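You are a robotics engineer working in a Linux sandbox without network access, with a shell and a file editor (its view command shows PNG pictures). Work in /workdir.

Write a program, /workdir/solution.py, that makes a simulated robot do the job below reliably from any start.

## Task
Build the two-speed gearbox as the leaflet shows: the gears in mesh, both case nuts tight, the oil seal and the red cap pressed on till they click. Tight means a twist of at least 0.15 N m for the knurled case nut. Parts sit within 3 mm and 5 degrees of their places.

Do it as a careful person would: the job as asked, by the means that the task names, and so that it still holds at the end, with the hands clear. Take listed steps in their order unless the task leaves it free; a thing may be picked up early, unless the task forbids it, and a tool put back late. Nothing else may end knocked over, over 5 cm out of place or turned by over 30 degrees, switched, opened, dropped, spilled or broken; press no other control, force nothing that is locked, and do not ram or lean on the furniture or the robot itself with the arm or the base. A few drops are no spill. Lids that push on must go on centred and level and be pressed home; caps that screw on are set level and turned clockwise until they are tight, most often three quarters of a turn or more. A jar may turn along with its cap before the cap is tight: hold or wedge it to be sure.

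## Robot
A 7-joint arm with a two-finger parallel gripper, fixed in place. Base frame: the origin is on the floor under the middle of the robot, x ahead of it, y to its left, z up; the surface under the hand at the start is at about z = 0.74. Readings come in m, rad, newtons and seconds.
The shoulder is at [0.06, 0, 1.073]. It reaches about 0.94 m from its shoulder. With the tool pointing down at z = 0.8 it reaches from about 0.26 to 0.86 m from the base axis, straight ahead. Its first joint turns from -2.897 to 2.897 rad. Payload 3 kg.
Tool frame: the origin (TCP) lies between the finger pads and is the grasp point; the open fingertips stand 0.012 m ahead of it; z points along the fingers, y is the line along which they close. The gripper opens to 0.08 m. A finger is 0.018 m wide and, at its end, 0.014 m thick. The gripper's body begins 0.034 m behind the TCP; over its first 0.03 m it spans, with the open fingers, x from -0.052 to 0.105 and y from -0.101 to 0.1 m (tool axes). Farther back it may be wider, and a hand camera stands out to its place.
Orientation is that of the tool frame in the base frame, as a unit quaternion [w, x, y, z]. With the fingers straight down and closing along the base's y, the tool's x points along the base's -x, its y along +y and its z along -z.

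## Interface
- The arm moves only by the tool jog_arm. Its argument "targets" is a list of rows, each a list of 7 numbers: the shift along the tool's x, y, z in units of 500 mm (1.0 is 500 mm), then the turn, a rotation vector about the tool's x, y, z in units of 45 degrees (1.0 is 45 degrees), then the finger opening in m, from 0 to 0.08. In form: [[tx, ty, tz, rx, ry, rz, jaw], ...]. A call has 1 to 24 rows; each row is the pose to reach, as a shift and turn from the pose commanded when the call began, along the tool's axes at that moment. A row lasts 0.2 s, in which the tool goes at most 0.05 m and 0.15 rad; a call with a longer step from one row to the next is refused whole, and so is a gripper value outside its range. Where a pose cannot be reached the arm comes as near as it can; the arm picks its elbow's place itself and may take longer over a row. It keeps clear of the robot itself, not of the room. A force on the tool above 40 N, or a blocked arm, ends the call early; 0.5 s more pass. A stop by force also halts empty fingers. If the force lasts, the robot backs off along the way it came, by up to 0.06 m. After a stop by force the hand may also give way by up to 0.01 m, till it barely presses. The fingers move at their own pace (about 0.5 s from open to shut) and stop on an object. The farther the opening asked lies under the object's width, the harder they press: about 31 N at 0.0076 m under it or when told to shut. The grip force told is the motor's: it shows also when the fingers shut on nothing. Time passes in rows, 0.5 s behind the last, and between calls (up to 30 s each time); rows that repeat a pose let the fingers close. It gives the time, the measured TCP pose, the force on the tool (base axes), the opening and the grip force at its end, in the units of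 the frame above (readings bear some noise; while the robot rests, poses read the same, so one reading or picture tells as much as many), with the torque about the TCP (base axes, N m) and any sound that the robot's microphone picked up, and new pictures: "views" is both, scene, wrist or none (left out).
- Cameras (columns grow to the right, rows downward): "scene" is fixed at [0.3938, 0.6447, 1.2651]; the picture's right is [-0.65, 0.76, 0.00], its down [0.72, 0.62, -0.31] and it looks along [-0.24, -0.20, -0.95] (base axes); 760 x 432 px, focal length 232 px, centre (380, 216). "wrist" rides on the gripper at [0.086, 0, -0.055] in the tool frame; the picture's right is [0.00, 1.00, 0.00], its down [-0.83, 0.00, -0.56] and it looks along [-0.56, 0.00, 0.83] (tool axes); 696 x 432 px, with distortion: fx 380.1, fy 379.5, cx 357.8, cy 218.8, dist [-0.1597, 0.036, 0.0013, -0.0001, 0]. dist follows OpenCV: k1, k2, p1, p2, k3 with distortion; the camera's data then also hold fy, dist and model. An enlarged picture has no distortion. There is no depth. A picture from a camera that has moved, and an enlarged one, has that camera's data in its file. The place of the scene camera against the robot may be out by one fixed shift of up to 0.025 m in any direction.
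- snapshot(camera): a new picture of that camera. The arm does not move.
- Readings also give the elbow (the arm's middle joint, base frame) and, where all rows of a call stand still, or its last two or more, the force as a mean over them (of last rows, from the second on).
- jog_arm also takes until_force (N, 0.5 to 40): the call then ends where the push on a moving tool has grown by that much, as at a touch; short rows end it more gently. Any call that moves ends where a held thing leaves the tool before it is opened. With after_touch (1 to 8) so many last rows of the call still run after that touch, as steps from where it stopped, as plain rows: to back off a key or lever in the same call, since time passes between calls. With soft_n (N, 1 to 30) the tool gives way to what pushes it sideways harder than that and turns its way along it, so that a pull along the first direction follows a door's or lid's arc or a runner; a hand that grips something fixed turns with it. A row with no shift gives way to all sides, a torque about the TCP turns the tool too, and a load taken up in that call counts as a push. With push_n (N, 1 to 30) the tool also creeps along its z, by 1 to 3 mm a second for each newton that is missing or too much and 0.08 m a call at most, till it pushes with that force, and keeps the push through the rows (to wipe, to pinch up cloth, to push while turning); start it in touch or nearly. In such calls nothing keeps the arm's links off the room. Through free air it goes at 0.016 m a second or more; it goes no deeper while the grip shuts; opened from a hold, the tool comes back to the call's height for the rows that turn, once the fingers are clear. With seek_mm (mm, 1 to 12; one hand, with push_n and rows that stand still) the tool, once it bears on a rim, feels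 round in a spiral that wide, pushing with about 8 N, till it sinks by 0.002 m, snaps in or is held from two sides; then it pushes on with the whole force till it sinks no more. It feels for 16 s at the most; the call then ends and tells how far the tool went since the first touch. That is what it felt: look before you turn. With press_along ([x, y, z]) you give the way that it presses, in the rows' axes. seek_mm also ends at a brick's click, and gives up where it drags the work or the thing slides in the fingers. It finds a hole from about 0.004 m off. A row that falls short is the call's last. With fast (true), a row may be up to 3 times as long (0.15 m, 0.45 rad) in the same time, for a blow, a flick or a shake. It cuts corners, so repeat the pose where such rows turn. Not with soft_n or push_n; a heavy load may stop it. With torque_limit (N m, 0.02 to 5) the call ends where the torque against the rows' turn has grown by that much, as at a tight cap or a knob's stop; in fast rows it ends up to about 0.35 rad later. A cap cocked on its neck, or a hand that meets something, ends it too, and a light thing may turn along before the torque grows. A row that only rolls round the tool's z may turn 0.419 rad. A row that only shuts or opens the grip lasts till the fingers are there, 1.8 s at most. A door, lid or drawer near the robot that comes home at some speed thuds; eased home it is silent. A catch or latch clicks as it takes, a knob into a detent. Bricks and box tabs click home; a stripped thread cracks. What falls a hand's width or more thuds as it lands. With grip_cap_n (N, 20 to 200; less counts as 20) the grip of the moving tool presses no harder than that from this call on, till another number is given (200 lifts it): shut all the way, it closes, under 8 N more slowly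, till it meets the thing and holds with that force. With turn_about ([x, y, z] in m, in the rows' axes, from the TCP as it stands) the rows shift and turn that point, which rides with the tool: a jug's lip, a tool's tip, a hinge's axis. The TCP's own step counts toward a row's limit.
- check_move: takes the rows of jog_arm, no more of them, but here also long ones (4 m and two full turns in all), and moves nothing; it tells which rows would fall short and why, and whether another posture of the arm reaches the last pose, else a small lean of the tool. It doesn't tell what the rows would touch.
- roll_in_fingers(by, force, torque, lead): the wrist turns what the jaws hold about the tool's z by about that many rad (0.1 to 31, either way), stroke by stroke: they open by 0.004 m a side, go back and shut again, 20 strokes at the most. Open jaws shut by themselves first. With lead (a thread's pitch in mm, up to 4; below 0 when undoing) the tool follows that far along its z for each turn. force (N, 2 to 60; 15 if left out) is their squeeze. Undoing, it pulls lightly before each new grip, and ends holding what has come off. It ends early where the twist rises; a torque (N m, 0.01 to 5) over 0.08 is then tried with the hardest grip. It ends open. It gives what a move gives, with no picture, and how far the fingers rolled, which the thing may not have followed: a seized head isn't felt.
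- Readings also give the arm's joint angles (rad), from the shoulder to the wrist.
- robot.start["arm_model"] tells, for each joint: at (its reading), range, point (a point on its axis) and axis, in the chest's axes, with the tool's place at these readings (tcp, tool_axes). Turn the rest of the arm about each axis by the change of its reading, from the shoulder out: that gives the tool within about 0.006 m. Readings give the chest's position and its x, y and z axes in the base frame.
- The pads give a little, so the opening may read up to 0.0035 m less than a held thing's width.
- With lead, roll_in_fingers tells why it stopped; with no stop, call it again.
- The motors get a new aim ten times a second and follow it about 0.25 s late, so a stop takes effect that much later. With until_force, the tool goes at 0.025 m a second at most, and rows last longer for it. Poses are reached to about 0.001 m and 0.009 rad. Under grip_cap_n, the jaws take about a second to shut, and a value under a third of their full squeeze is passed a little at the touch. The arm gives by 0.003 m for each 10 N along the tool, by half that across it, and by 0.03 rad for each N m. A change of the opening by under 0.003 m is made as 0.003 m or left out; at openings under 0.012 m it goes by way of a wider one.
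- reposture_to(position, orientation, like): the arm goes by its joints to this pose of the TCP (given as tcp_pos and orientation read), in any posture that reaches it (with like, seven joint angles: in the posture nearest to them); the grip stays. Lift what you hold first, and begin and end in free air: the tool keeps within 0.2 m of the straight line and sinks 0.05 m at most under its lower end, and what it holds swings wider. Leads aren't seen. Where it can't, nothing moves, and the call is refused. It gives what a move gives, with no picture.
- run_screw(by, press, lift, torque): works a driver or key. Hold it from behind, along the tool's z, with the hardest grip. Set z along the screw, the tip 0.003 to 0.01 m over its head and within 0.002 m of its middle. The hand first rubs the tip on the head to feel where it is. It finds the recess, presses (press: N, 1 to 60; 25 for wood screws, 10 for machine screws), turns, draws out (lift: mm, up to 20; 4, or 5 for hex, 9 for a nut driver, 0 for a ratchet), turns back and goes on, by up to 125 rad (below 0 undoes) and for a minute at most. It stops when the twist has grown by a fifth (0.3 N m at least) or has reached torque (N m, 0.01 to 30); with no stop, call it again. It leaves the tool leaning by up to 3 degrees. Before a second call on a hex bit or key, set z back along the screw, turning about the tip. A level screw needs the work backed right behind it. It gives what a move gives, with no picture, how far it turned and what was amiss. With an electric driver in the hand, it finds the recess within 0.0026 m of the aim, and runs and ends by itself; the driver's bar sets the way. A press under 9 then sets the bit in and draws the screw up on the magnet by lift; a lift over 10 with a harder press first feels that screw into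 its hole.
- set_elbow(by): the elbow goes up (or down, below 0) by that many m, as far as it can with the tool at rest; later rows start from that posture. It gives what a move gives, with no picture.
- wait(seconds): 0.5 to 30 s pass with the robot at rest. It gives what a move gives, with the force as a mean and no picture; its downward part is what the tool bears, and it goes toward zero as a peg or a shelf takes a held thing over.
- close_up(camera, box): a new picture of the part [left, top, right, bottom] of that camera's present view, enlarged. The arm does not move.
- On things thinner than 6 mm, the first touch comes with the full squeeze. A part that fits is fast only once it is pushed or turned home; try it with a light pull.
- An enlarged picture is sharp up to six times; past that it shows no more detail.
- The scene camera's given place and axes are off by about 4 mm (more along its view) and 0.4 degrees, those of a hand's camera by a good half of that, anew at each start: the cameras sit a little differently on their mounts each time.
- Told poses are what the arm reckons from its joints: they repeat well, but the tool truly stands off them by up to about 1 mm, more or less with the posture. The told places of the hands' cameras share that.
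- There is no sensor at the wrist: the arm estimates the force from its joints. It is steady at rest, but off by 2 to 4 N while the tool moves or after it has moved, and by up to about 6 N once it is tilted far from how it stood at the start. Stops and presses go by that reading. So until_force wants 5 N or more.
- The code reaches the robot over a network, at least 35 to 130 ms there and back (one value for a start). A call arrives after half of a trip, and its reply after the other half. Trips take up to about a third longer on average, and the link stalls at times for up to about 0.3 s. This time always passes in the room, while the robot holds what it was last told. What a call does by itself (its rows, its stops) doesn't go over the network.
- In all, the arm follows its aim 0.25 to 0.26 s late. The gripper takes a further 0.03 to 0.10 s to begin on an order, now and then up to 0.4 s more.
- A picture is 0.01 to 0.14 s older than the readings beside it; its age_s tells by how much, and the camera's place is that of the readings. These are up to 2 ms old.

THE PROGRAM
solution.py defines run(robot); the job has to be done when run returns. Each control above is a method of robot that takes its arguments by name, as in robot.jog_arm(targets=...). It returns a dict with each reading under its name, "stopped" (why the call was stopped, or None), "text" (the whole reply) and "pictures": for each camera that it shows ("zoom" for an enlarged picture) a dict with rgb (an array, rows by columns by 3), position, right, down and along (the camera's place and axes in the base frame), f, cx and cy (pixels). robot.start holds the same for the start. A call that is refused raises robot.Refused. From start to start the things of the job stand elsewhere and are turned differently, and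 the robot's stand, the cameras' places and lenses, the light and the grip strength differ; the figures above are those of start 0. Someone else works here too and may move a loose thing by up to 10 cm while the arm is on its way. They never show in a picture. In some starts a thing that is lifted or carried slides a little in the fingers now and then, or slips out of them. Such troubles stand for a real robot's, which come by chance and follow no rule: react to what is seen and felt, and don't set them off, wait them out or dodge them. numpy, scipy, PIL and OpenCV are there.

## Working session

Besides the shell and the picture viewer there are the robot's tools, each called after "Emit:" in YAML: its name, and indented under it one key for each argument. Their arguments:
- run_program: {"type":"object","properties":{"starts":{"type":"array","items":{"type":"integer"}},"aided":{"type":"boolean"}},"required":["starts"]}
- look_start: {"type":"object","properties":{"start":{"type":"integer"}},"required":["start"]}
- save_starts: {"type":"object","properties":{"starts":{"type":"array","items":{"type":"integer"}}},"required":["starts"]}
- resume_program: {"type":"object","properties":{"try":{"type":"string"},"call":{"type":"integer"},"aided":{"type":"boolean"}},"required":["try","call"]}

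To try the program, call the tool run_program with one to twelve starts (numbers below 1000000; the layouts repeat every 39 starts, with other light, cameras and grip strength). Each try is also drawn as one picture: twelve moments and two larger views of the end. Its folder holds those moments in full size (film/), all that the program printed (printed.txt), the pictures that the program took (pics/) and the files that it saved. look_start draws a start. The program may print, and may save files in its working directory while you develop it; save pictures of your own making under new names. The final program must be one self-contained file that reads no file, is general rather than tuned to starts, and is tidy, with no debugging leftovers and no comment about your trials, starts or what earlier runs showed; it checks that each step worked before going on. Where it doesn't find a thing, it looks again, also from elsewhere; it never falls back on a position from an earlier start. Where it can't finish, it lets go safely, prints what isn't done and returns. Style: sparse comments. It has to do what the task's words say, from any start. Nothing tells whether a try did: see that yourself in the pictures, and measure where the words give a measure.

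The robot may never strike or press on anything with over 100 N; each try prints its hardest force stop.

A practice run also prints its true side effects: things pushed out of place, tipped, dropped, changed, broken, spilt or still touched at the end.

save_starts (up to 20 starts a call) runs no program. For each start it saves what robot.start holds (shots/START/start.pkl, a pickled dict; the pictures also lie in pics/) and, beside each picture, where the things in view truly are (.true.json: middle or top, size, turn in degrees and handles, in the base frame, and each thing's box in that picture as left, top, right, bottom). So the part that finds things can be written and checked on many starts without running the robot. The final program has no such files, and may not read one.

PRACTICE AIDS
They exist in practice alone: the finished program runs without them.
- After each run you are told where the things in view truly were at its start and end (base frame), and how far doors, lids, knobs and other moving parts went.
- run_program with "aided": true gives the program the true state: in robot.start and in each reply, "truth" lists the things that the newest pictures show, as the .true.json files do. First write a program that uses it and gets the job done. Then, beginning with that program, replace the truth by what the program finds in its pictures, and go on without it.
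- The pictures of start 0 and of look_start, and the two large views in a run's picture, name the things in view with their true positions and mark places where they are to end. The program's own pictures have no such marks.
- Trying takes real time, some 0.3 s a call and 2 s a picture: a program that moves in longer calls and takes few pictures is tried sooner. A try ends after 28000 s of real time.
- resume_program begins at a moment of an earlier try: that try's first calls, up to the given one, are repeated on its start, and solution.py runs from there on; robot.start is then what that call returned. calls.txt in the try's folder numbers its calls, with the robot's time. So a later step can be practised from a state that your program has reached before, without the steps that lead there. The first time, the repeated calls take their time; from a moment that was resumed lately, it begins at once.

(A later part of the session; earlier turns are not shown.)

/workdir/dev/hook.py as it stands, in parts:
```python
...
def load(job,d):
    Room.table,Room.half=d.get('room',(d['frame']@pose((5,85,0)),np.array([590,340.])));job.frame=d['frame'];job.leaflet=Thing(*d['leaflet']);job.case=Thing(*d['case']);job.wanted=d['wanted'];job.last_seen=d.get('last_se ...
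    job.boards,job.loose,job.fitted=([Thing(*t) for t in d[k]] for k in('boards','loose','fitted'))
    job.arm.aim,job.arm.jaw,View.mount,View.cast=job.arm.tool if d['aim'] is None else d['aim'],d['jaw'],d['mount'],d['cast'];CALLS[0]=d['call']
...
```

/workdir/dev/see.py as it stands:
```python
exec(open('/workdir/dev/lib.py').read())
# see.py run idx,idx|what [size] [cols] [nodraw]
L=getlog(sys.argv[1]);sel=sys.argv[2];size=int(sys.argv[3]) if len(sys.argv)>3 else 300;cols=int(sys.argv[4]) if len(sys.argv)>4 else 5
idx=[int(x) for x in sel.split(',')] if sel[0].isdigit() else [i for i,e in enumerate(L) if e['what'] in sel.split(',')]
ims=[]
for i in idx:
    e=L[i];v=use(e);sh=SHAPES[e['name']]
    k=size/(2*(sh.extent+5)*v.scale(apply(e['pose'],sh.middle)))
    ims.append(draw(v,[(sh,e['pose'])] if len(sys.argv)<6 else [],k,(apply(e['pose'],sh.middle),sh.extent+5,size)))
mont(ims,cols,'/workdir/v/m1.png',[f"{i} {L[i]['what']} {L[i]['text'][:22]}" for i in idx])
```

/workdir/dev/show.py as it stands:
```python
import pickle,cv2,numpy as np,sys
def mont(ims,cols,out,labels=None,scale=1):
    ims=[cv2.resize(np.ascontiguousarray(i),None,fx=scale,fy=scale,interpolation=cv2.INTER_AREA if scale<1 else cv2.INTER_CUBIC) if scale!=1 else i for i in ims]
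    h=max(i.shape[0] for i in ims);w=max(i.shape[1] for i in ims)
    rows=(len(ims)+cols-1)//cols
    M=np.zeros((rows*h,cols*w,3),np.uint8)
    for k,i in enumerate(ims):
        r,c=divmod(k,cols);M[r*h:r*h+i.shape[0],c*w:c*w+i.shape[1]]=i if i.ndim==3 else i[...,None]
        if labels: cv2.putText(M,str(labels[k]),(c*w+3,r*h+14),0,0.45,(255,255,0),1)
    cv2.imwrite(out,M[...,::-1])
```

```bash
cd /workdir && cat dev/l.sh dev/last.sh dev/hook.py dev/main1.py dev/main2.py; python3 -c "
import numpy as np
j=np.load('runs/038_start37/joints.npy')
np.set_printoptions(precision=2,suppress=True,linewidth=200)
for r in j[(j[:,0]>912)&(j[:,0]<932)]: print(r[:11])
"
```

```text
#!/bin/bash
# l.sh BATCH START
cut -c1-${W:-120} /workdir/runs/$1_start$2/lines.txt | grep -v '\[jog_arm\] stopped in row [0-9]*: touch$'
#!/bin/bash
# last.sh BATCH START [lines] [skip]: the log from the last state on
f=/workdir/runs/$1_start$2/lines.txt;n=$(grep -n "==== state" $f | tail -1 | cut -d: -f1)
tail -n +$n $f | grep -v "touch$\|case#.* 0\.[4-9]\|\[jog_arm\] stopped.*left the tool\|untwist" | tail -n +${4:-1} | cut -c1-${W:-105} | head -${3:-25}
import pickle,time
LOG=[];CALLS=[0]
def note(what,*a):
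    out=[]
    for x in a:
        if isinstance(x,(View,Thing)): continue
        if isinstance(x,list) and x and isinstance(x[0],View):
            pickle.dump(dict(views=[pack(v) for v in x],name=a[0],gearbox=[(t.name,t.pose) for t in JOB[0].gearbox()],mount=View.mount,cast=View.cast),open('rummage%d.pkl'%CALLS[0],'wb'))
            out.append('%s tilt %.0f'%(np.round(apply(inv(JOB[0].case.pose),a[-1].middle),1),np.degrees(tilt(a[-1].pose))) if a[-1] else 'none');continue
        if isinstance(x,Exception) and not isinstance(x,Trouble):
            import traceback;out.append('BUG '+''.join(traceback.format_exception(x))[-500:]);continue
        if isinstance(x,list) and x and isinstance(x[0],float): out.append(' '.join('%.2f'%u for u in x));continue
        if isinstance(x,np.ndarray) and x.shape==(4,4): out.append('%s %s'%(" ".join("%.2f"%u for u in x[:3,3]),"| "+" ".join("%.1f"%u for u in np.degrees(rotvec(x)))))
        elif isinstance(x,(float,np.floating)): out.append('%.2f'%x)
        else: out.append(str(x))
    v=[x for x in a if isinstance(x,View)];t=[x for x in a if isinstance(x,Thing)]
    if v and t:
        if what=='inspect': out.append('%s tilt %.0f'%(np.round(t[0].middle,1),np.degrees(tilt(t[0].pose))))
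        w=copy.copy(v[0]);w.rgb=cv2.imencode('.jpg',w.rgb,[1,97])[1];w.log=None;w.tensors={};w.tints=None
        LOG.append(dict(what=what,view=w.__dict__,name=t[0].name,pose=t[0].pose.copy(),mount=View.mount.copy(),cast=View.cast.copy(),call=CALLS[0],text=' '.join(out)))
    LINES.append('%d %s%s %s'%(CALLS[0],what,'#%d'%(len(LOG)-1) if v else '',' '.join(out)))
LINES=[];JOINTS=[];JOB=[];DROP=dict(armed=False,done=set())
def pack(v):
    w=copy.copy(v);w.rgb=cv2.imencode('.jpg',w.rgb,[1,97])[1];w.log=None;w.tensors={};w.tints=None;return w.__dict__
class Dropper(Builder):
    def line_up(s,seat):
        key=SEATS.index(seat);DROP['armed']=key in DROPS and key not in DROP['done'];DROP['key']=key
        return super().line_up(seat)
def dropping(r,k):
    rows=[list(x) for x in k['targets']]
    if len(rows)<6: return None
    DROP['armed']=False;DROP['done'].add(DROP['key']);rng=np.random.default_rng([DROP['key'],int(abs(rows[-1][0])*1e6)])
    n=int(np.clip(rng.uniform(*SPAN)*len(rows),1,len(rows)-1));rows=rows[:n+1];rows[-2][6]=rows[-1][6]=min(.08,JOB[0].arm.width/1000+.012)
    r.jog_arm(targets=rows);out=dict(r.jog_arm(targets=[[0]*7]));CALLS[0]+=1
    out['stopped']='EMULATED in row %d of %d: the held thing left the tool'%(n,len(k['targets']));out['text']=out['stopped'];return out
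class Counted:
    def __init__(s,r): s.r=r;s.start=r.start;s.Refused=r.Refused
    def __getattr__(s,n):
        f=getattr(s.r,n)
        def g(**k):
            CALLS[0]+=1;r=(n=='jog_arm' and DROP['armed'] and dropping(s.r,k)) or f(**k)
            if 'joint angles' in r: JOINTS.append([CALLS[0]]+list(r['joint angles'])+list(r['tcp_pos'])+list(r['orientation']))
            x=[l for l in r["text"].splitlines() if any(w in l.lower() for w in("sound","heard","click","thud","crack","reach","slid","left"))];st=str(r.get("stopped")).replace("the force on the tool changed by as much as was asked; the commanded pose now lies on the row's line, as far along as the tool got","touch")
            if x or (r.get('stopped') and n!='check_move'): LINES.append('%d   [%s] %s'%(CALLS[0],n,' | '.join(x+[st])[:260]))
            return r
        return g
def save(job,k):
    P=lambda t:(t.name,t.pose)
    pickle.dump(dict(room=(Room.table,Room.half),frame=job.frame,leaflet=P(job.leaflet),case=P(job.case),boards=[P(t) for t in job.boards],loose=[P(t) for t in job.loose],fitted=[P(t) for t in job.fitted],wanted=job.wanted,aim=job.arm.aim,jaw=job.arm.jaw,mount=View.mount,cast=View.cast,last_seen=job.last_seen,k=k,call=CALLS[0]),open('state%02d.pkl'%k,'wb'))
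    LINES.append('%d ==== state %d %s t=%.0f cpu=%.0f'%(CALLS[0],k,SEATS[k].name if k<len(SEATS) else '',job.arm.reply['time_s'],time.process_time()))
def load(job,d):
    Room.table,Room.half=d.get('room',(d['frame']@pose((5,85,0)),np.array([590,340.])));job.frame=d['frame'];job.leaflet=Thing(*d['leaflet']);job.case=Thing(*d['case']);job.wanted=d['wanted'];job.last_seen=d.get('last_seen',{})
    job.boards,job.loose,job.fitted=([Thing(*t) for t in d[k]] for k in('boards','loose','fitted'))
    job.arm.aim,job.arm.jaw,View.mount,View.cast=job.arm.tool if d['aim'] is None else d['aim'],d['jaw'],d['mount'],d['cast'];CALLS[0]=d['call']
def finish():
    import resource;LINES.insert(0,'rss %d'%(resource.getrusage(0).ru_maxrss/1e3));np.save('joints.npy',np.array(JOINTS))
    pickle.dump(LOG,open('log.pkl','wb'));open('lines.txt','w').write('\n'.join(LINES)+'\n')
def run(robot):
    import traceback
    job=Dropper(Counted(robot));k0=0;JOB.append(job)
    try:
        if STATE: d=pickle.loads(STATE);load(job,d);k0=d['k']
        else: job.find_bench()
        for k in range(k0,LAST):
            save(job,k);job.fit_in(SEATS[k])
        save(job,LAST)
    except Exception: LINES.append(traceback.format_exc()[-900:])
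    last=LINES[-1][-100:].strip().splitlines()[-1]
    if LAST==20: job.withdraw()
    finish();print(last,'|',len([l for l in LINES if 'TROUBLE' in l]),'troubles')
PATIENCE=7
def run(robot):
    import traceback
    job=Dropper(Counted(robot));JOB.append(job);failed=[]
    rng=np.random.default_rng(int(abs(np.sum(robot.start['tcp_pos']))*1e6))
    DROPS[:]=[*rng.choice(range(15),4,replace=False),*rng.choice(range(15,20),2,replace=False)];LINES.append('drops %s'%sorted(map(int,DROPS)))
    try:
        job.find_bench()
        for k in range(LAST):
            save(job,k)
            if k==17 and rng.random()<.5:
                path=job.way_to_make_room(Thing('seal',pose(job.case.middle+100*direction(azimuth(job.case.middle)))))
                if path:
                    job.case.pose=shifted(job.case.pose,.93*job.push(path,30));job.travel(job.viewpoint(job.case.middle,300,.3),80);job.inspect_case(40.)
            try: job.fit_in(SEATS[k])
            except Trouble as t:
                failed.append(k);LINES.append('FAILED %s'%t)
                if k not in (6,10,11,12,13,15,16,17,18,19): raise
        save(job,LAST)
    except Exception: LINES.append(traceback.format_exc()[-900:])
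    last=LINES[-1][-100:].strip().splitlines()[-1]
    job.withdraw()
    finish();print(last,'|',len([l for l in LINES if 'TROUBLE' in l]),'troubles; failed',failed)
[913.     0.51   0.37   0.15   2.31  -0.59   0.34   0.57   0.48   0.35   0.84]
[914.     0.66   0.43   0.01   2.29  -0.51   0.32   1.16   0.48   0.35   0.81]
[916.     1.27   0.48  -0.55   2.31  -1.     0.24   2.02   0.47   0.35   0.81]
[918.     1.32   0.63  -0.62   2.26  -0.86   0.17   1.98   0.49   0.35   0.78]
[919.     1.39   0.75  -0.68   2.25  -0.61   0.07   1.8    0.5    0.34   0.76]
[920.     1.39   0.75  -0.68   2.25  -0.61   0.07   1.8    0.5    0.34   0.76]
[921.     1.42   0.72  -0.71   2.27  -0.54   0.08   1.73   0.5    0.34   0.77]
[922.     1.61   0.47  -0.41   2.29  -1.02   0.77  -0.37   0.33   0.42   0.81]
[923.     1.61   0.5   -0.36   2.26  -1.02   0.82  -0.59   0.31   0.43   0.81]
[925.    -0.17   0.58   0.26   2.11  -2.1   -0.27   2.02   0.55   0.18   0.82]
[926.     0.14   0.64  -0.17   2.04  -1.83  -0.57   2.06   0.58   0.16   0.82]
[927.     0.14   0.64  -0.17   2.04  -1.83  -0.57   2.06   0.58   0.16   0.82]
[928.     0.14   0.64  -0.17   2.04  -1.83  -0.58   2.07   0.58   0.16   0.82]
[929.     0.14   0.64  -0.17   2.04  -1.83  -0.58   2.07   0.58   0.16   0.82]
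[930.     0.14   0.64  -0.17   2.04  -1.83  -0.58   2.07   0.58   0.16   0.82]
[931.     0.19   0.65  -0.22   1.99  -1.93  -0.57   2.09   0.58   0.15   0.82]
```

```bash
cd /workdir && python3 -c "
import numpy as np,glob
np.set_printoptions(precision=2,suppress=True,linewidth=200)
for f in sorted(glob.glob('runs/03[5-8]*/joints.npy')):
    j=np.load(f)
    if len(j)<20: continue
    print(f[5:-11],len(j),'j3',np.percentile(j[:,3],[0,100]),'j5',np.percentile(j[:,5],[0,2,98,100]),'j6',np.percentile(j[:,6],[0,2,100]),'j7',np.percentile(j[:,7],[0,100]))
"; cat dev/dry.py dev/lib.py | head -120
```

```text
035_start17 194 j3 [-0.96  2.37] j5 [-1.09 -0.86  0.84  0.96] j6 [0.04 0.12 2.  ] j7 [-3.48  1.63]
035_start18 1218 j3 [-2.57  2.44] j5 [-2.19 -1.98  0.84  2.05] j6 [-0.36 -0.27  2.05] j7 [-3.64  1.96]
035_start2 857 j3 [-0.17  1.99] j5 [-1.52 -0.78  0.12  0.71] j6 [-0.17  0.26  1.85] j7 [-3.2   1.81]
035_start28 120 j3 [-0.71  0.83] j5 [-1.87 -1.83  0.17  0.3 ] j6 [0.28 0.32 1.67] j7 [-2.99  1.25]
035_start7 173 j3 [-1.6   0.46] j5 [-0.91 -0.74  1.84  1.94] j6 [0.14 0.25 1.65] j7 [-3.02  1.82]
035_start9 432 j3 [-0.28  2.14] j5 [-2.3  -1.14  0.24  1.24] j6 [-0.08  0.03  1.87] j7 [-3.31  1.51]
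036_start17 569 j3 [-0.18  1.94] j5 [-1.16 -1.01  0.19  1.37] j6 [-0.06  0.19  1.64] j7 [-3.38  1.9 ]
036_start18 1074 j3 [-0.51  1.56] j5 [-1.14 -0.86  0.21  0.4 ] j6 [-0.06  0.19  2.07] j7 [-3.03  1.66]
036_start2 610 j3 [-0.26  2.  ] j5 [-1.21 -0.83  0.51  0.85] j6 [0.04 0.17 1.87] j7 [-3.19  1.84]
036_start28 544 j3 [-0.72  1.28] j5 [-1.11 -1.02  0.48  0.78] j6 [-0.04  0.36  1.66] j7 [-2.99  1.44]
036_start7 1224 j3 [-2.62  0.51] j5 [-0.9  -0.32  0.81  1.2 ] j6 [-0.22  0.25  1.86] j7 [-3.06  1.69]
036_start9 552 j3 [-0.49  2.13] j5 [-1.2  -0.94  0.44  0.52] j6 [0.06 0.2  1.65] j7 [-3.33  1.52]
037_start11 487 j3 [-0.85  2.36] j5 [-2.37 -1.59  0.83  1.75] j6 [0.07 0.2  1.73] j7 [-3.44  2.08]
037_start14 586 j3 [-0.55  0.81] j5 [-1.98 -0.51  0.58  0.7 ] j6 [0.02 0.18 1.8 ] j7 [-3.43  1.6 ]
037_start15 589 j3 [-0.47  0.73] j5 [-0.99 -0.65  0.26  0.81] j6 [-0.02  0.2   1.74] j7 [-2.88  2.03]
037_start20 528 j3 [-0.09  2.56] j5 [-1.23 -0.97  0.21  0.78] j6 [0.01 0.05 1.84] j7 [-3.62  1.86]
037_start28 547 j3 [-0.72  1.2 ] j5 [-1.19 -1.02  0.16  0.79] j6 [0.   0.28 1.77] j7 [-3.07  1.24]
037_start7 642 j3 [-2.47  0.45] j5 [-1.04 -0.77  1.34  1.99] j6 [0.01 0.14 1.96] j7 [-3.05  1.7 ]
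038_start12 673 j3 [-1.1   2.47] j5 [-1.3  -1.03  0.67  0.89] j6 [-0.26  0.16  1.82] j7 [-3.63  1.98]
038_start24 278 j3 [-1.17  0.72] j5 [-0.84 -0.49  1.29  1.46] j6 [-0.41  0.13  1.81] j7 [-3.35  1.5 ]
038_start26 770 j3 [-1.75  2.14] j5 [-1.53 -0.8   0.77  1.  ] j6 [-0.27  0.23  1.88] j7 [-3.64  1.77]
038_start37 727 j3 [-0.71  1.99] j5 [-2.86 -2.77  0.62  0.83] j6 [-0.58 -0.58  1.82] j7 [-3.5   2.09]
038_start4 871 j3 [-0.65  1.81] j5 [-1.93 -1.17  0.95  1.06] j6 [-0.24  0.08  1.9 ] j7 [-3.48  1.93]
038_start5 38 j3 [-0.94  0.27] j5 [-0.26 -0.24  0.03  0.03] j6 [0.87 1.43 1.68] j7 [-0.03  0.26]
# dry.py RUN STATE: job object from a saved state
exec(open('/workdir/dev/lib.py').read())
def note(*a): print(*[x for x in a if not isinstance(x,(View,Thing))])
class R: start=pickle.load(open('/workdir/shots/0/start.pkl','rb'))
def job_of(run,k):
    d=pickle.load(open(f'/workdir/runs/{run}/state{k:02d}.pkl','rb'));job=Builder(R)
    Room.table,Room.half=d.get('room',(d['frame']@pose((5,85,0)),np.array([590,340.])));job.frame=d['frame'];job.leaflet=Thing(*d['leaflet']);job.case=Thing(*d['case']);job.wanted=d['wanted']
    job.boards,job.loose,job.fitted=([Thing(*t) for t in d[k]] for k in('boards','loose','fitted'))
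    job.arm.aim,job.arm.jaw,View.mount,View.cast=d['aim'],d['jaw'],d['mount'],d['cast']
    return job
import sys,pickle,glob,json,time; sys.path.insert(0,'/workdir/dev')
from show import mont
for _f in sorted(glob.glob('/workdir/src/*.py')): exec(compile(open(_f).read(),_f,'exec'))
np.set_printoptions(precision=2,suppress=True,linewidth=170)
def draw(v,items,k=1,crop=None,most=1500):
    im=cv2.resize(v.rgb,None,fx=k,fy=k,interpolation=cv2.INTER_CUBIC).copy()
    for sh,T in items:
        p,_=sh.edges(apply(inv(T),v.eye),most);p=apply(T,p);p=p[v.shows(p)]
        for u in np.round((v.project(p)+.5)*k-.5).astype(int): im[u[1],u[0]]=(255,0,255)
    if crop is not None:
        c=(v.project(crop[0])+.5)*k;r=crop[1]*v.scale(crop[0])*k
        im=cv2.resize(cv2.getRectSubPix(im,(int(2*r),int(2*r)),tuple(map(float,c))),(crop[2],crop[2]),interpolation=cv2.INTER_AREA)
    return im
def truth(s):
    T=[]
    for c in('scene','wrist'):
        for t in json.load(open(f'/workdir/shots/{s%39}/pics/000_{c}.true.json'))['things']:
            if not any(u['name']==t['name'] and u['centre']==t['centre'] for u in T): T.append(t)
    return T
def note(*a): pass
def getlog(run):
    L=pickle.load(open(f'/workdir/runs/{run}/log.pkl','rb'))
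    for e in L:
        v=View.__new__(View);v.__dict__.update(e['view']);v.rgb=v.rgb if v.rgb.ndim==3 else cv2.imdecode(v.rgb,1);e['v']=v
    return L
def use(e):
    View.mount,View.cast=e['mount'],e['cast'];e['v'].forget();return e['v']
def runpic(p):
    from PIL import Image
    j=json.load(open(p+'.json'));j['rgb']=np.array(Image.open(p+'.png').convert('RGB'));return j
```

```bash
cd /workdir && cp -r src bak/src_06 && cat dev/sub.py && python3 - <<'E'
import pickle,numpy as np
np.set_printoptions(precision=3,suppress=True,linewidth=200)
s=pickle.load(open('shots/0/start.pkl','rb'))
print(s['arm_model'])
j=np.load('runs/038_start37/joints.npy')
print(j[j[:,0]==927])
E
W=150 dev/l.sh 038 4 | awk '/==== state 15/{p=1} p' | grep -v "case#.* 0\.[4-9]" | cut -c1-110 | sed -n 1,110p
```

```text
def sub(f,a,b):
    f='/workdir/src/'+f if '/' not in f else f
    s=open(f).read(); assert s.count(a)==1,(f,s.count(a),a); open(f,'w').write(s.replace(a,b))
{'at': [1.57464, 0.02147, 0.02932, 2.04169, 0.00017, 1.07739, 1.60308], 'range': [[-2.86234, 2.86234], [-1.72788, 1.72788], [-2.86234, 2.86234], [0.10472, 3.03687], [-2.86234, 2.86234], [-0.57596, 3.12414], [-3.64774, 2.07694]], 'point': [[0.06, 0.0, 0.0], [0.06, 0.0, 0.0], [0.06, 0.0068, 0.3159], [0.0572, 0.0892, 0.3142], [0.0446, 0.4664, 0.2053], [0.0446, 0.4664, 0.2053], [0.0416, 0.5544, 0.0984]], 'axis': [[0.0, 0.0, 1.0], [-1.0, -0.0039, 0.0], [-0.0001, 0.0214, 0.9998], [-0.9994, -0.0333, 0.0006], [-0.0296, 0.8807, -0.4727], [-0.9995, -0.0332, 0.0008], [-0.0008, 0.001, -1.0]], 'slides': [False, False, False, False, False, False, False], 'tcp': [0.0415, 0.5545, -0.0016], 'tool_axes': [[-1.0, -0.0008, 0.0008], [-0.0008, 1.0, 0.001], [-0.0008, 0.001, -1.0]]}
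[[927.      0.14    0.639  -0.171   2.039  -1.827  -0.574   2.065   0.576   0.156   0.824   0.123   0.042   0.963   0.234]]
607 ==== state 15 nut t=1167 cpu=300
609 inspect#143 nut 0.68 [485.2 307.5 755.4] tilt 0
612 gripped nut 20.90 22 31.80
615   [jog_arm] EMULATED in row 11 of 14: the held thing left the tool | EMULATED in row 11 of 14: the held th
615 TROUBLE EMULATED in row 11 of 14: the held thing left the tool
623 fitted#145 nut 0.08 57.87 -0.04 81.14 | 0.0 -0.3 0.7
627 fitted#147 nut 0.12 58.32 -0.05 94.71 | -0.1 -0.5 0.9
630 fitted#149 nut 0.13 57.98 -0.02 81.61 | 0.1 -0.0 0.1
632 spot 1 1 [('nut', 39)] missing 0
634 untwist [ 0.3   0.    0.    2.5   0.    0.06 -3.41] [-1.29  0.87  1.58  2.35 -1.44  0.59 -2.45] [-0.143211
636 inspect#150 nut 0.68 [542.5 174.6 749. ] tilt 39
638 inspect#151 nut 0.66 [575.3 437.8 755.4] tilt 0
641 gripped nut 20.70 22 32.10
644 held#152 nut 0.79 -0.23 0.57 -0.16 | 0.0 0.3 0.5
648 lower nut 88.70 88.75 [0.1 0.1 0. ] -0.80 2.30 1.30 20.70
653 fitted#155 nut 0.75 57.28 -0.19 86.64 | -0.5 0.1 75.2
693 strokes 5.14 []
699 fitted#157 nut 0.75 57.37 -0.16 82.09 | -0.5 0.3 76.4
715   [jog_arm] stopped in row 4: the torque grew by the amount asked; the commanded pose is now the measured 
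717   [jog_arm] stopped in row 4: the torque grew by the amount asked; the commanded pose is now the measured 
719   [jog_arm] stopped in row 4: the torque grew by the amount asked; the commanded pose is now the measured 
721   [jog_arm] stopped in row 4: the torque grew by the amount asked; the commanded pose is now the measured 
723   [jog_arm] stopped in row 3: the torque grew by the amount asked; the commanded pose is now the measured 
725   [jog_arm] stopped in row 3: the torque grew by the amount asked; the commanded pose is now the measured 
725 strokes 0.59 [0, 0, 0, 0, 1, 1, 0, 1, 1]
731 fitted#159 nut 0.78 57.77 -0.67 81.36 | -0.0 -0.5 75.6
731 ==== state 16 nut t=1393 cpu=307
733 inspect#160 nut 0.68 [542.2 174.6 749. ] tilt 39
736 gripped nut 20.70 22 32.00
739 held#161 nut 0.71 -0.35 0.16 -0.42 | -0.0 -0.3 -0.2
742 set down nut 0.13 20.11
746 inspect#162 nut 0.65 [639.   19.5 755.4] tilt 0
749 gripped nut 21.20 22 32.00
751   [jog_arm] stopped in row 7: the held thing left the tool; the commanded pose is now the measured one | s
751 TROUBLE stopped in row 7: the held thing left the tool; the commanded pose is now the measured one
758 untwist [ 0.23  0.    0.    2.41 -0.99  1.02 -1.13] [-0.05 -0.    0.26  2.5   0.    0.65 -1.82] [-0.039530
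761 fitted#164 nut 0.11 -57.93 0.04 81.26 | 0.1 -0.0 1.0
765 fitted#166 nut 0.14 -58.12 0.36 81.35 | -0.4 0.4 -0.3
768 fitted#168 nut 0.10 -57.86 0.03 81.45 | -0.3 0.1 0.6
770 spot 1 1 [('nut', 0)] missing 0
772 inspect#169 nut 0.64 [602.5 126.7 741.6] tilt 4
774 inspect#170 nut 0.68 [602.6 126.7 746.4] tilt 180
777 gripped nut 21.20 22 32.00
780 held#171 nut 0.63 0.13 0.19 0.41 | -0.1 0.3 -1.8
783 set down nut 179.63 5.15
787 inspect#172 nut 0.66 [638.   20.9 755.4] tilt 180
790 gripped nut 20.90 22 31.90
793 held#173 nut 0.65 0.05 0.12 0.43 | -0.2 -0.2 -0.4
796 set down nut 179.85 0.41
800 inspect#174 nut 0.68 [638.6  20.5 755.4] tilt 180
803 gripped nut 20.70 22 31.70
806 held#175 nut 0.63 0.10 0.44 0.14 | -0.3 -0.2 0.3
809 set down nut 179.83 0.41
813 inspect#176 nut 0.59 [641.   22.9 748.9] tilt 174
816 push [-25.  10.   0.] 0.20 1.30 1.20
819 spot 1 1 [('nut', 0)] missing 0
821 inspect#177 nut 0.60 [619.3  28.  748.4] tilt 175
823 inspect#178 nut 0.73 [621.3  27.  745.5] tilt 179
823 TROUBLE there is no grip on the nut
827 inspect#179 nut 0.77 [621.7  26.9 743.8] tilt 179
827 TROUBLE there is no grip on the nut
831 inspect#180 nut 0.77 [621.6  26.6 743.7] tilt 179
831 TROUBLE there is no grip on the nut
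835 inspect#181 nut 0.77 [621.6  26.7 743.9] tilt 180
835 TROUBLE there is no grip on the nut
839 inspect#182 nut 0.75 [621.6  26.7 743.6] tilt 179
839 TROUBLE there is no grip on the nut
843 inspect#183 nut 0.76 [621.7  26.6 743.5] tilt 179
843 TROUBLE there is no grip on the nut
FAILED the nut is not fitted
845 ==== state 17 seal t=1657 cpu=431
847 inspect#184 seal 0.77 [711.8 201.  749.1] tilt 34
849 inspect#185 seal 0.71 [711.9 200.8 749.2] tilt 36
853 push [ 0. 15.  0.] 1.90 0.50 2.90
857 spot 1 1 [('seal', 0)] missing 0
859 inspect#186 seal 0.73 [715.  206.4 748.6] tilt 30
861 inspect#187 seal 0.69 [715.2 206.5 748.5] tilt 30
866 push [-25. -10.   0.] 0.60 1.30 -0.30
870 spot 1 1 [('seal', 35)] missing 0
872 inspect#188 seal 0.76 [698.1 188.7 748.9] tilt 33
874 inspect#189 seal 0.79 [698.1 188.8 748.9] tilt 33
879 push [-25.  10.   0.] 0.40 1.20 1.60
883 spot 1 1 [('seal', 0)] missing 0
885 inspect#190 seal 0.66 [694.  189.2 747.6] tilt 22
887 inspect#191 seal 0.39 [699.4 186.6 751.3] tilt 66
889 inspect#192 seal 0.72 [693.9 189.1 747.4] tilt 21
893 push [-25.  10.   0.] 0.60 1.50 0.00
897 spot 1 1 [('seal', 0)] missing 0
899 inspect#193 seal 0.67 [694.2 188.8 744. ] tilt 0
901 inspect#194 seal 0.10 [698.9 179.8 751.2] tilt 82
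903 spot 1 1 [('seal', 0)] missing 0
905 inspect#195 seal 0.70 [694.  188.8 744. ] tilt 0
907 inspect#196 seal 0.09 [697.1 181.5 756. ] tilt 82
909 spot 1 1 [('seal', 0)] missing 0
911 inspect#197 seal 0.68 [694.1 188.6 744. ] tilt 0
913 inspect#198 seal 0.08 [699.7 180.5 751.2] tilt 83
915 spot 1 1 [('seal', 0)] missing 0
917 inspect#199 seal 0.71 [694.3 188.8 744. ] tilt 0
919 inspect#200 seal 0.09 [698.3 178.9 751.2] tilt 83
919 TROUBLE the seal could not be taken
924 fitted#202 seal 0.00 -19.43 -0.07 87.72 | 0.3 1.3 -2.5
927 fitted#204 seal 0.00 -19.44 -0.02 87.74 | 0.2 1.2 0.2
930 fitted#206 seal 0.00 -19.58 0.24 87.67 | -0.9 -0.7 -0.8
932 spot 1 1 [('seal', 0)] missing 0
934 inspect#207 seal 0.81 [694.3 188.8 744. ] tilt 0
936 inspect#208 seal 0.78 [694.1 188.6 744. ] tilt 0
936 TROUBLE there is no grip on the seal
940 inspect#209 seal 0.78 [694.1 188.7 744. ] tilt 0
940 TROUBLE there is no grip on the seal
944 inspect#210 seal 0.78 [694.2 188.7 744. ] tilt 0
```

```bash
cd /workdir && cat src/c_parts.py | sed -n 1,127p
```

```text
# ---------------------------------------------------------------- the things of the job

TABLE, BOARD = 740.0, 749.0
LEAFLET_SLOPE = np.radians(58)
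MAIN, LAY = (-19.5, 0), (19.5, 0)
STUDS, DOWEL_HOLES = ((58, 0), (-58, 0)), ((18, -46), (-28, 46))
OUTLINE = Round(32, 20)
SHAFT_FOOT = [Piece(CIRCLE, turned(0, 9, 6, 1)), Piece(CIRCLE, turned(9, 11, 9, 0.4, 0.4)),
              Piece(HEXAGON, [(11, 6.5), (42.7, 6.5), (44.5, 5.2)], drawn=[0, 1])]

PLANK = block(150, 150, 9, 0, 9, drawn=[1])
CASE_BODY = [block(80, 75, 9, 4, 12, drawn=[1]), block(42, 6.5, 0.1, 11, 12.1, (0, -66), drawn=[1]),
             Piece(Round(31.4, 19.4), turned(27.5, 44, 32.9, 0, 0.5))]
CASE_STUDS = [Piece(CIRCLE, turned(44, 95, 3, 0, 1), at) for at in STUDS]


def cover(z):
    return [Piece(OUTLINE, turned(z, z + 36, 32, 0, 1)), Piece(Round(19.5), turned(z + 36, z + 47, 17, 0, 0.9)),
            Piece(CIRCLE, turned(z + 42, z + 47, 11.2, 0, -0.8), MAIN, hole=True), bore(z + 25, z + 42, 6.3, 0, at=MAIN),
            *[bore(z, z + 36, 3.3, 0.5, at=at) for at in STUDS]]


SHAPES = {
    "board": Shape([PLANK], 6.0),
    "holder board": Shape([PLANK, *[block(3, 55, 0.1, 9, 17, (x, -72)) for x in (-102, -42)],
                           *[block(14, 14, 2, 9, 19, (x, -35)) for x in (45, 108)],
                           *[block(12, 12, 2, 9, 19, (x, 110)) for x in (50, 109)],
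                           *[Piece(CIRCLE, turned(9, 19, 2.6), (x, 38)) for x in (48, 109)]], 3.0),
    "gear board": Shape([PLANK, *[block(3, 17.5, 0.1, 9, 17, (x, -6)) for x in (62, 76.5)]], 3.0),
    "leaflet": Shape([block(208, 260, 0.1, -90, 0, (0, 260), drawn=[1])], 8.0),
    "case": Shape([*CASE_BODY, Piece(Round(31.1, 19.1), turned(30, 44, 20.9, 0, -0.5), hole=True),
                   *[Piece(CIRCLE, turned(30, 35, 20.45, 0, 0.4), at) for at in (MAIN, LAY)],
                   *[Piece(CIRCLE, turned(30, 35, 16.2, 0, -0.95), at, hole=True) for at in (MAIN, LAY)],
                   *[Piece(CIRCLE, turned(34, 44, 4.15, 0, -0.8), at, hole=True) for at in DOWEL_HOLES],
                   *CASE_STUDS], 2.0),
    "closed case": Shape(CASE_BODY + cover(45.5) + CASE_STUDS, 2.0),
    "bearing": Shape(ring(16, 10, 0.65, 6.2, 0.9) + [Piece(CIRCLE, turned(0, 10, r)) for r in (13.1, 8.9)]
                     + [bore(0, 10, 6.2, 0.9)], 1.0),
    "lay shaft": Shape(SHAFT_FOOT + [Piece(CIRCLE, turned(43, 57, 6, 0, 1.4), drawn=[1, 2])], 1.0),
    "main shaft": Shape(SHAFT_FOOT + [Piece(CIRCLE, turned(43, 66.9, 6, 0, 0.6), drawn=[1, 2]),
                                      Piece(HEXAGON, [(66.9, 5), (74.4, 5), (75.8, 3.5)], drawn=[0, 1]),
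                                      Piece(CIRCLE, turned(75, 82, 4, 0, 1), drawn=[1, 2])], 1.0),
    "large gear": Shape(gear(26, 7.8, CIRCLE), 0.8),
    "pinion": Shape(gear(13, 6.75, HEXAGON), 0.8),
    "large brass gear": Shape(gear(22, 7.8, CIRCLE), 0.8),
    "small brass gear": Shape(gear(17, 6.75, HEXAGON), 0.8),
    "selector ring": Shape([Piece(CIRCLE, turned(0, 3.6, 16, 0.4, 0.4)), Piece(CIRCLE, turned(3.6, 8.4, 12.5)),
                            Piece(CIRCLE, turned(8.4, 12, 16, 0.4, 0.4)), bore(0, 12, 6.75, 0.8, HEXAGON)], 1.0),
    "spacer": Shape(ring(11, 12, 0.45, 7.8, 0.7), 1.0),
    "washer": Shape(ring(13, 2, 0, 7.8, 0), 1.0),
    "dowel": Shape([Piece(CIRCLE, turned(0, 22, 4, 0.8, 0.8))], 0.7),
    "gasket": Shape([Piece(OUTLINE, turned(0, 1.5, 32)), bore(0, 1.5, 20, 0, OUTLINE),
                     *[bore(0, 1.5, 3.6, 0, at=at) for at in STUDS], *[bore(0, 1.5, 4.5, 0, at=at) for at in DOWEL_HOLES]], 1.5),
    "cover": Shape(cover(0), 1.5),
    "nut": Shape([Piece(CIRCLE, turned(0, 4.3, 6.5)), Piece(CIRCLE, turned(4.3, 12.8, 10.95, 0, 0.5)), bore(0, 12.8, 3.35, 0.4)], 1.0),
    "seal": Shape(ring(10.95, 8, 0.7, 6.25, 0.35), 1.0),
    "sprocket": Shape([Piece(Teeth(12, 26.1, [(0, 1.3), (3.5, 2), (5.3, 2.9), (6, 5)], 0.5), turned(2.2, 5.7, 26.1)),
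                       Piece(CIRCLE, turned(0, 8, 13, 0.5, 0.5)), bore(0, 8, 5.25, 0.8, HEXAGON)], 0.8),
    "cap": Shape([Piece(CIRCLE, turned(0, 8.2, 8.7, 0.35)), Piece(CIRCLE, turned(8.2, 12.5, 9, 0, 1.6)), bore(-1, 8.2, 4.2, 0)], 1.0),
}


TIPPED = ((17, 10), (34, 14))
ROLLING = ((17, 8), (35, 12), (55, 12), (90, 24))
TUMBLING = ROLLING + ((125, 12), (145, 12), (163, 8))


def around(width, count=24, first=0.0):
    """Grips across a part's axis: the middle of each, the camera's side and the width held."""
    return [((0, 0), first + 2 * PI * k / count, width) for k in range(count)]


def along_band():
    spots = [((x, y), 0.0) for x in (-6, 8, 15, 22) for y in (-46, 46)]
    spots += [((32 + 26 * np.cos(a), side * (20 + 26 * np.sin(a))), side * a + PI / 2) for a in (1.05, 1.3) for side in (1, -1)]
    return [(at, turn + half, 12.5) for at, turn in spots for half in (0, PI)]


@dataclass
class Kind:
    """How a part looks, may lie and is held."""
    colours: tuple
    leans: tuple            # (degrees, directions to try)
    grips: list
    tip: float              # height of the fingertips over the part's foot
    span: tuple             # the heights between which the fingers may bear on it
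    period: float = 0.0     # the turn after which its outline repeats
    phases: int = 1
    count: int = 1
    raised: float = 0.0     # height of its rest over the board
    sided: bool = False     # has a right way up


KINDS = {
    "bearing": Kind(("blue", "grey"), TIPPED, around(32), 5.5, (0.7, 9.3), count=2),
    "lay shaft": Kind(("grey",), ((92, 40),), around(13, 6), 25, (12, 42), PI / 3, 4, sided=True),
    "main shaft": Kind(("grey",), ((91, 48),), around(12), 46, (45, 66), PI / 3, 4, raised=1, sided=True),
    "large gear": Kind(("grey",), TIPPED, around(55.7, 26), 2, (0, 9), 2 * PI / 26, 3),
    "pinion": Kind(("grey",), TIPPED, around(29.5, 26, PI / 2), 4, (0, 9), 2 * PI / 13, 5),
    "selector ring": Kind(("grey",), ROLLING, around(32), 1.5, (0.4, 11.6), PI / 3, 2),
    "spacer": Kind(("bronze",), ROLLING, around(22), 3, (0.5, 11.5)),
    "small brass gear": Kind(("brass",), TIPPED, around(37.7, 34, PI / 2), 2, (0, 9), 2 * PI / 17, 4),
    "large brass gear": Kind(("brass",), TIPPED, around(47.6, 22), 4, (0, 9), 2 * PI / 22, 3),
    "washer": Kind(("grey",), TIPPED, around(26), -2.5, (0, 2), raised=8),
    "dowel": Kind(("brass",), ((65, 16), (90, 24)), around(8), 11, (0.8, 21.2), count=2),
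    "gasket": Kind(("green",), (), along_band(), -2.5, (0, 1.5), 2 * PI, 72, raised=8, sided=True),
    "cover": Kind(("grey",), (), around(34, 2), 37.5, (37, 46), 2 * PI, 72, sided=True),
    "nut": Kind(("grey",), TUMBLING, around(22), 5, (4.4, 12.6), count=2, sided=True),
    "seal": Kind(("deep green", "green"), ROLLING, around(22), 2, (0.7, 7.3)),
    "sprocket": Kind(("grey",), TIPPED, around(51.6, 12), 1.2, (2.4, 5.7), PI / 6, 4),
    "cap": Kind(("red",), TUMBLING, around(18), 2, (0, 10.8), sided=True),
}


class Thing:
    def __init__(self, name, T):
        self.name, self.shape, self.pose = name, SHAPES[name], T

    @property
    def middle(self):
        return apply(self.pose, self.shape.middle)

    @property
    def skin(self):
        return apply(self.pose, self.shape.skin)
```

```bash
cd /workdir && python3 dev/see.py 038_start4 176,179,184,195,196,208 300 3 && ls runs/038_start4 | head -40
```

```text
calls.txt
film
film.png
joints.npy
lines.txt
log.pkl
pics
printed.txt
rummage118.pkl
rummage143.pkl
solution.py
state00.pkl
state01.pkl
state02.pkl
state03.pkl
state04.pkl
state05.pkl
state06.pkl
state07.pkl
state08.pkl
state09.pkl
state10.pkl
state11.pkl
state12.pkl
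state13.pkl
state14.pkl
state15.pkl
state16.pkl
state17.pkl
state18.pkl
state19.pkl
state20.pkl
```

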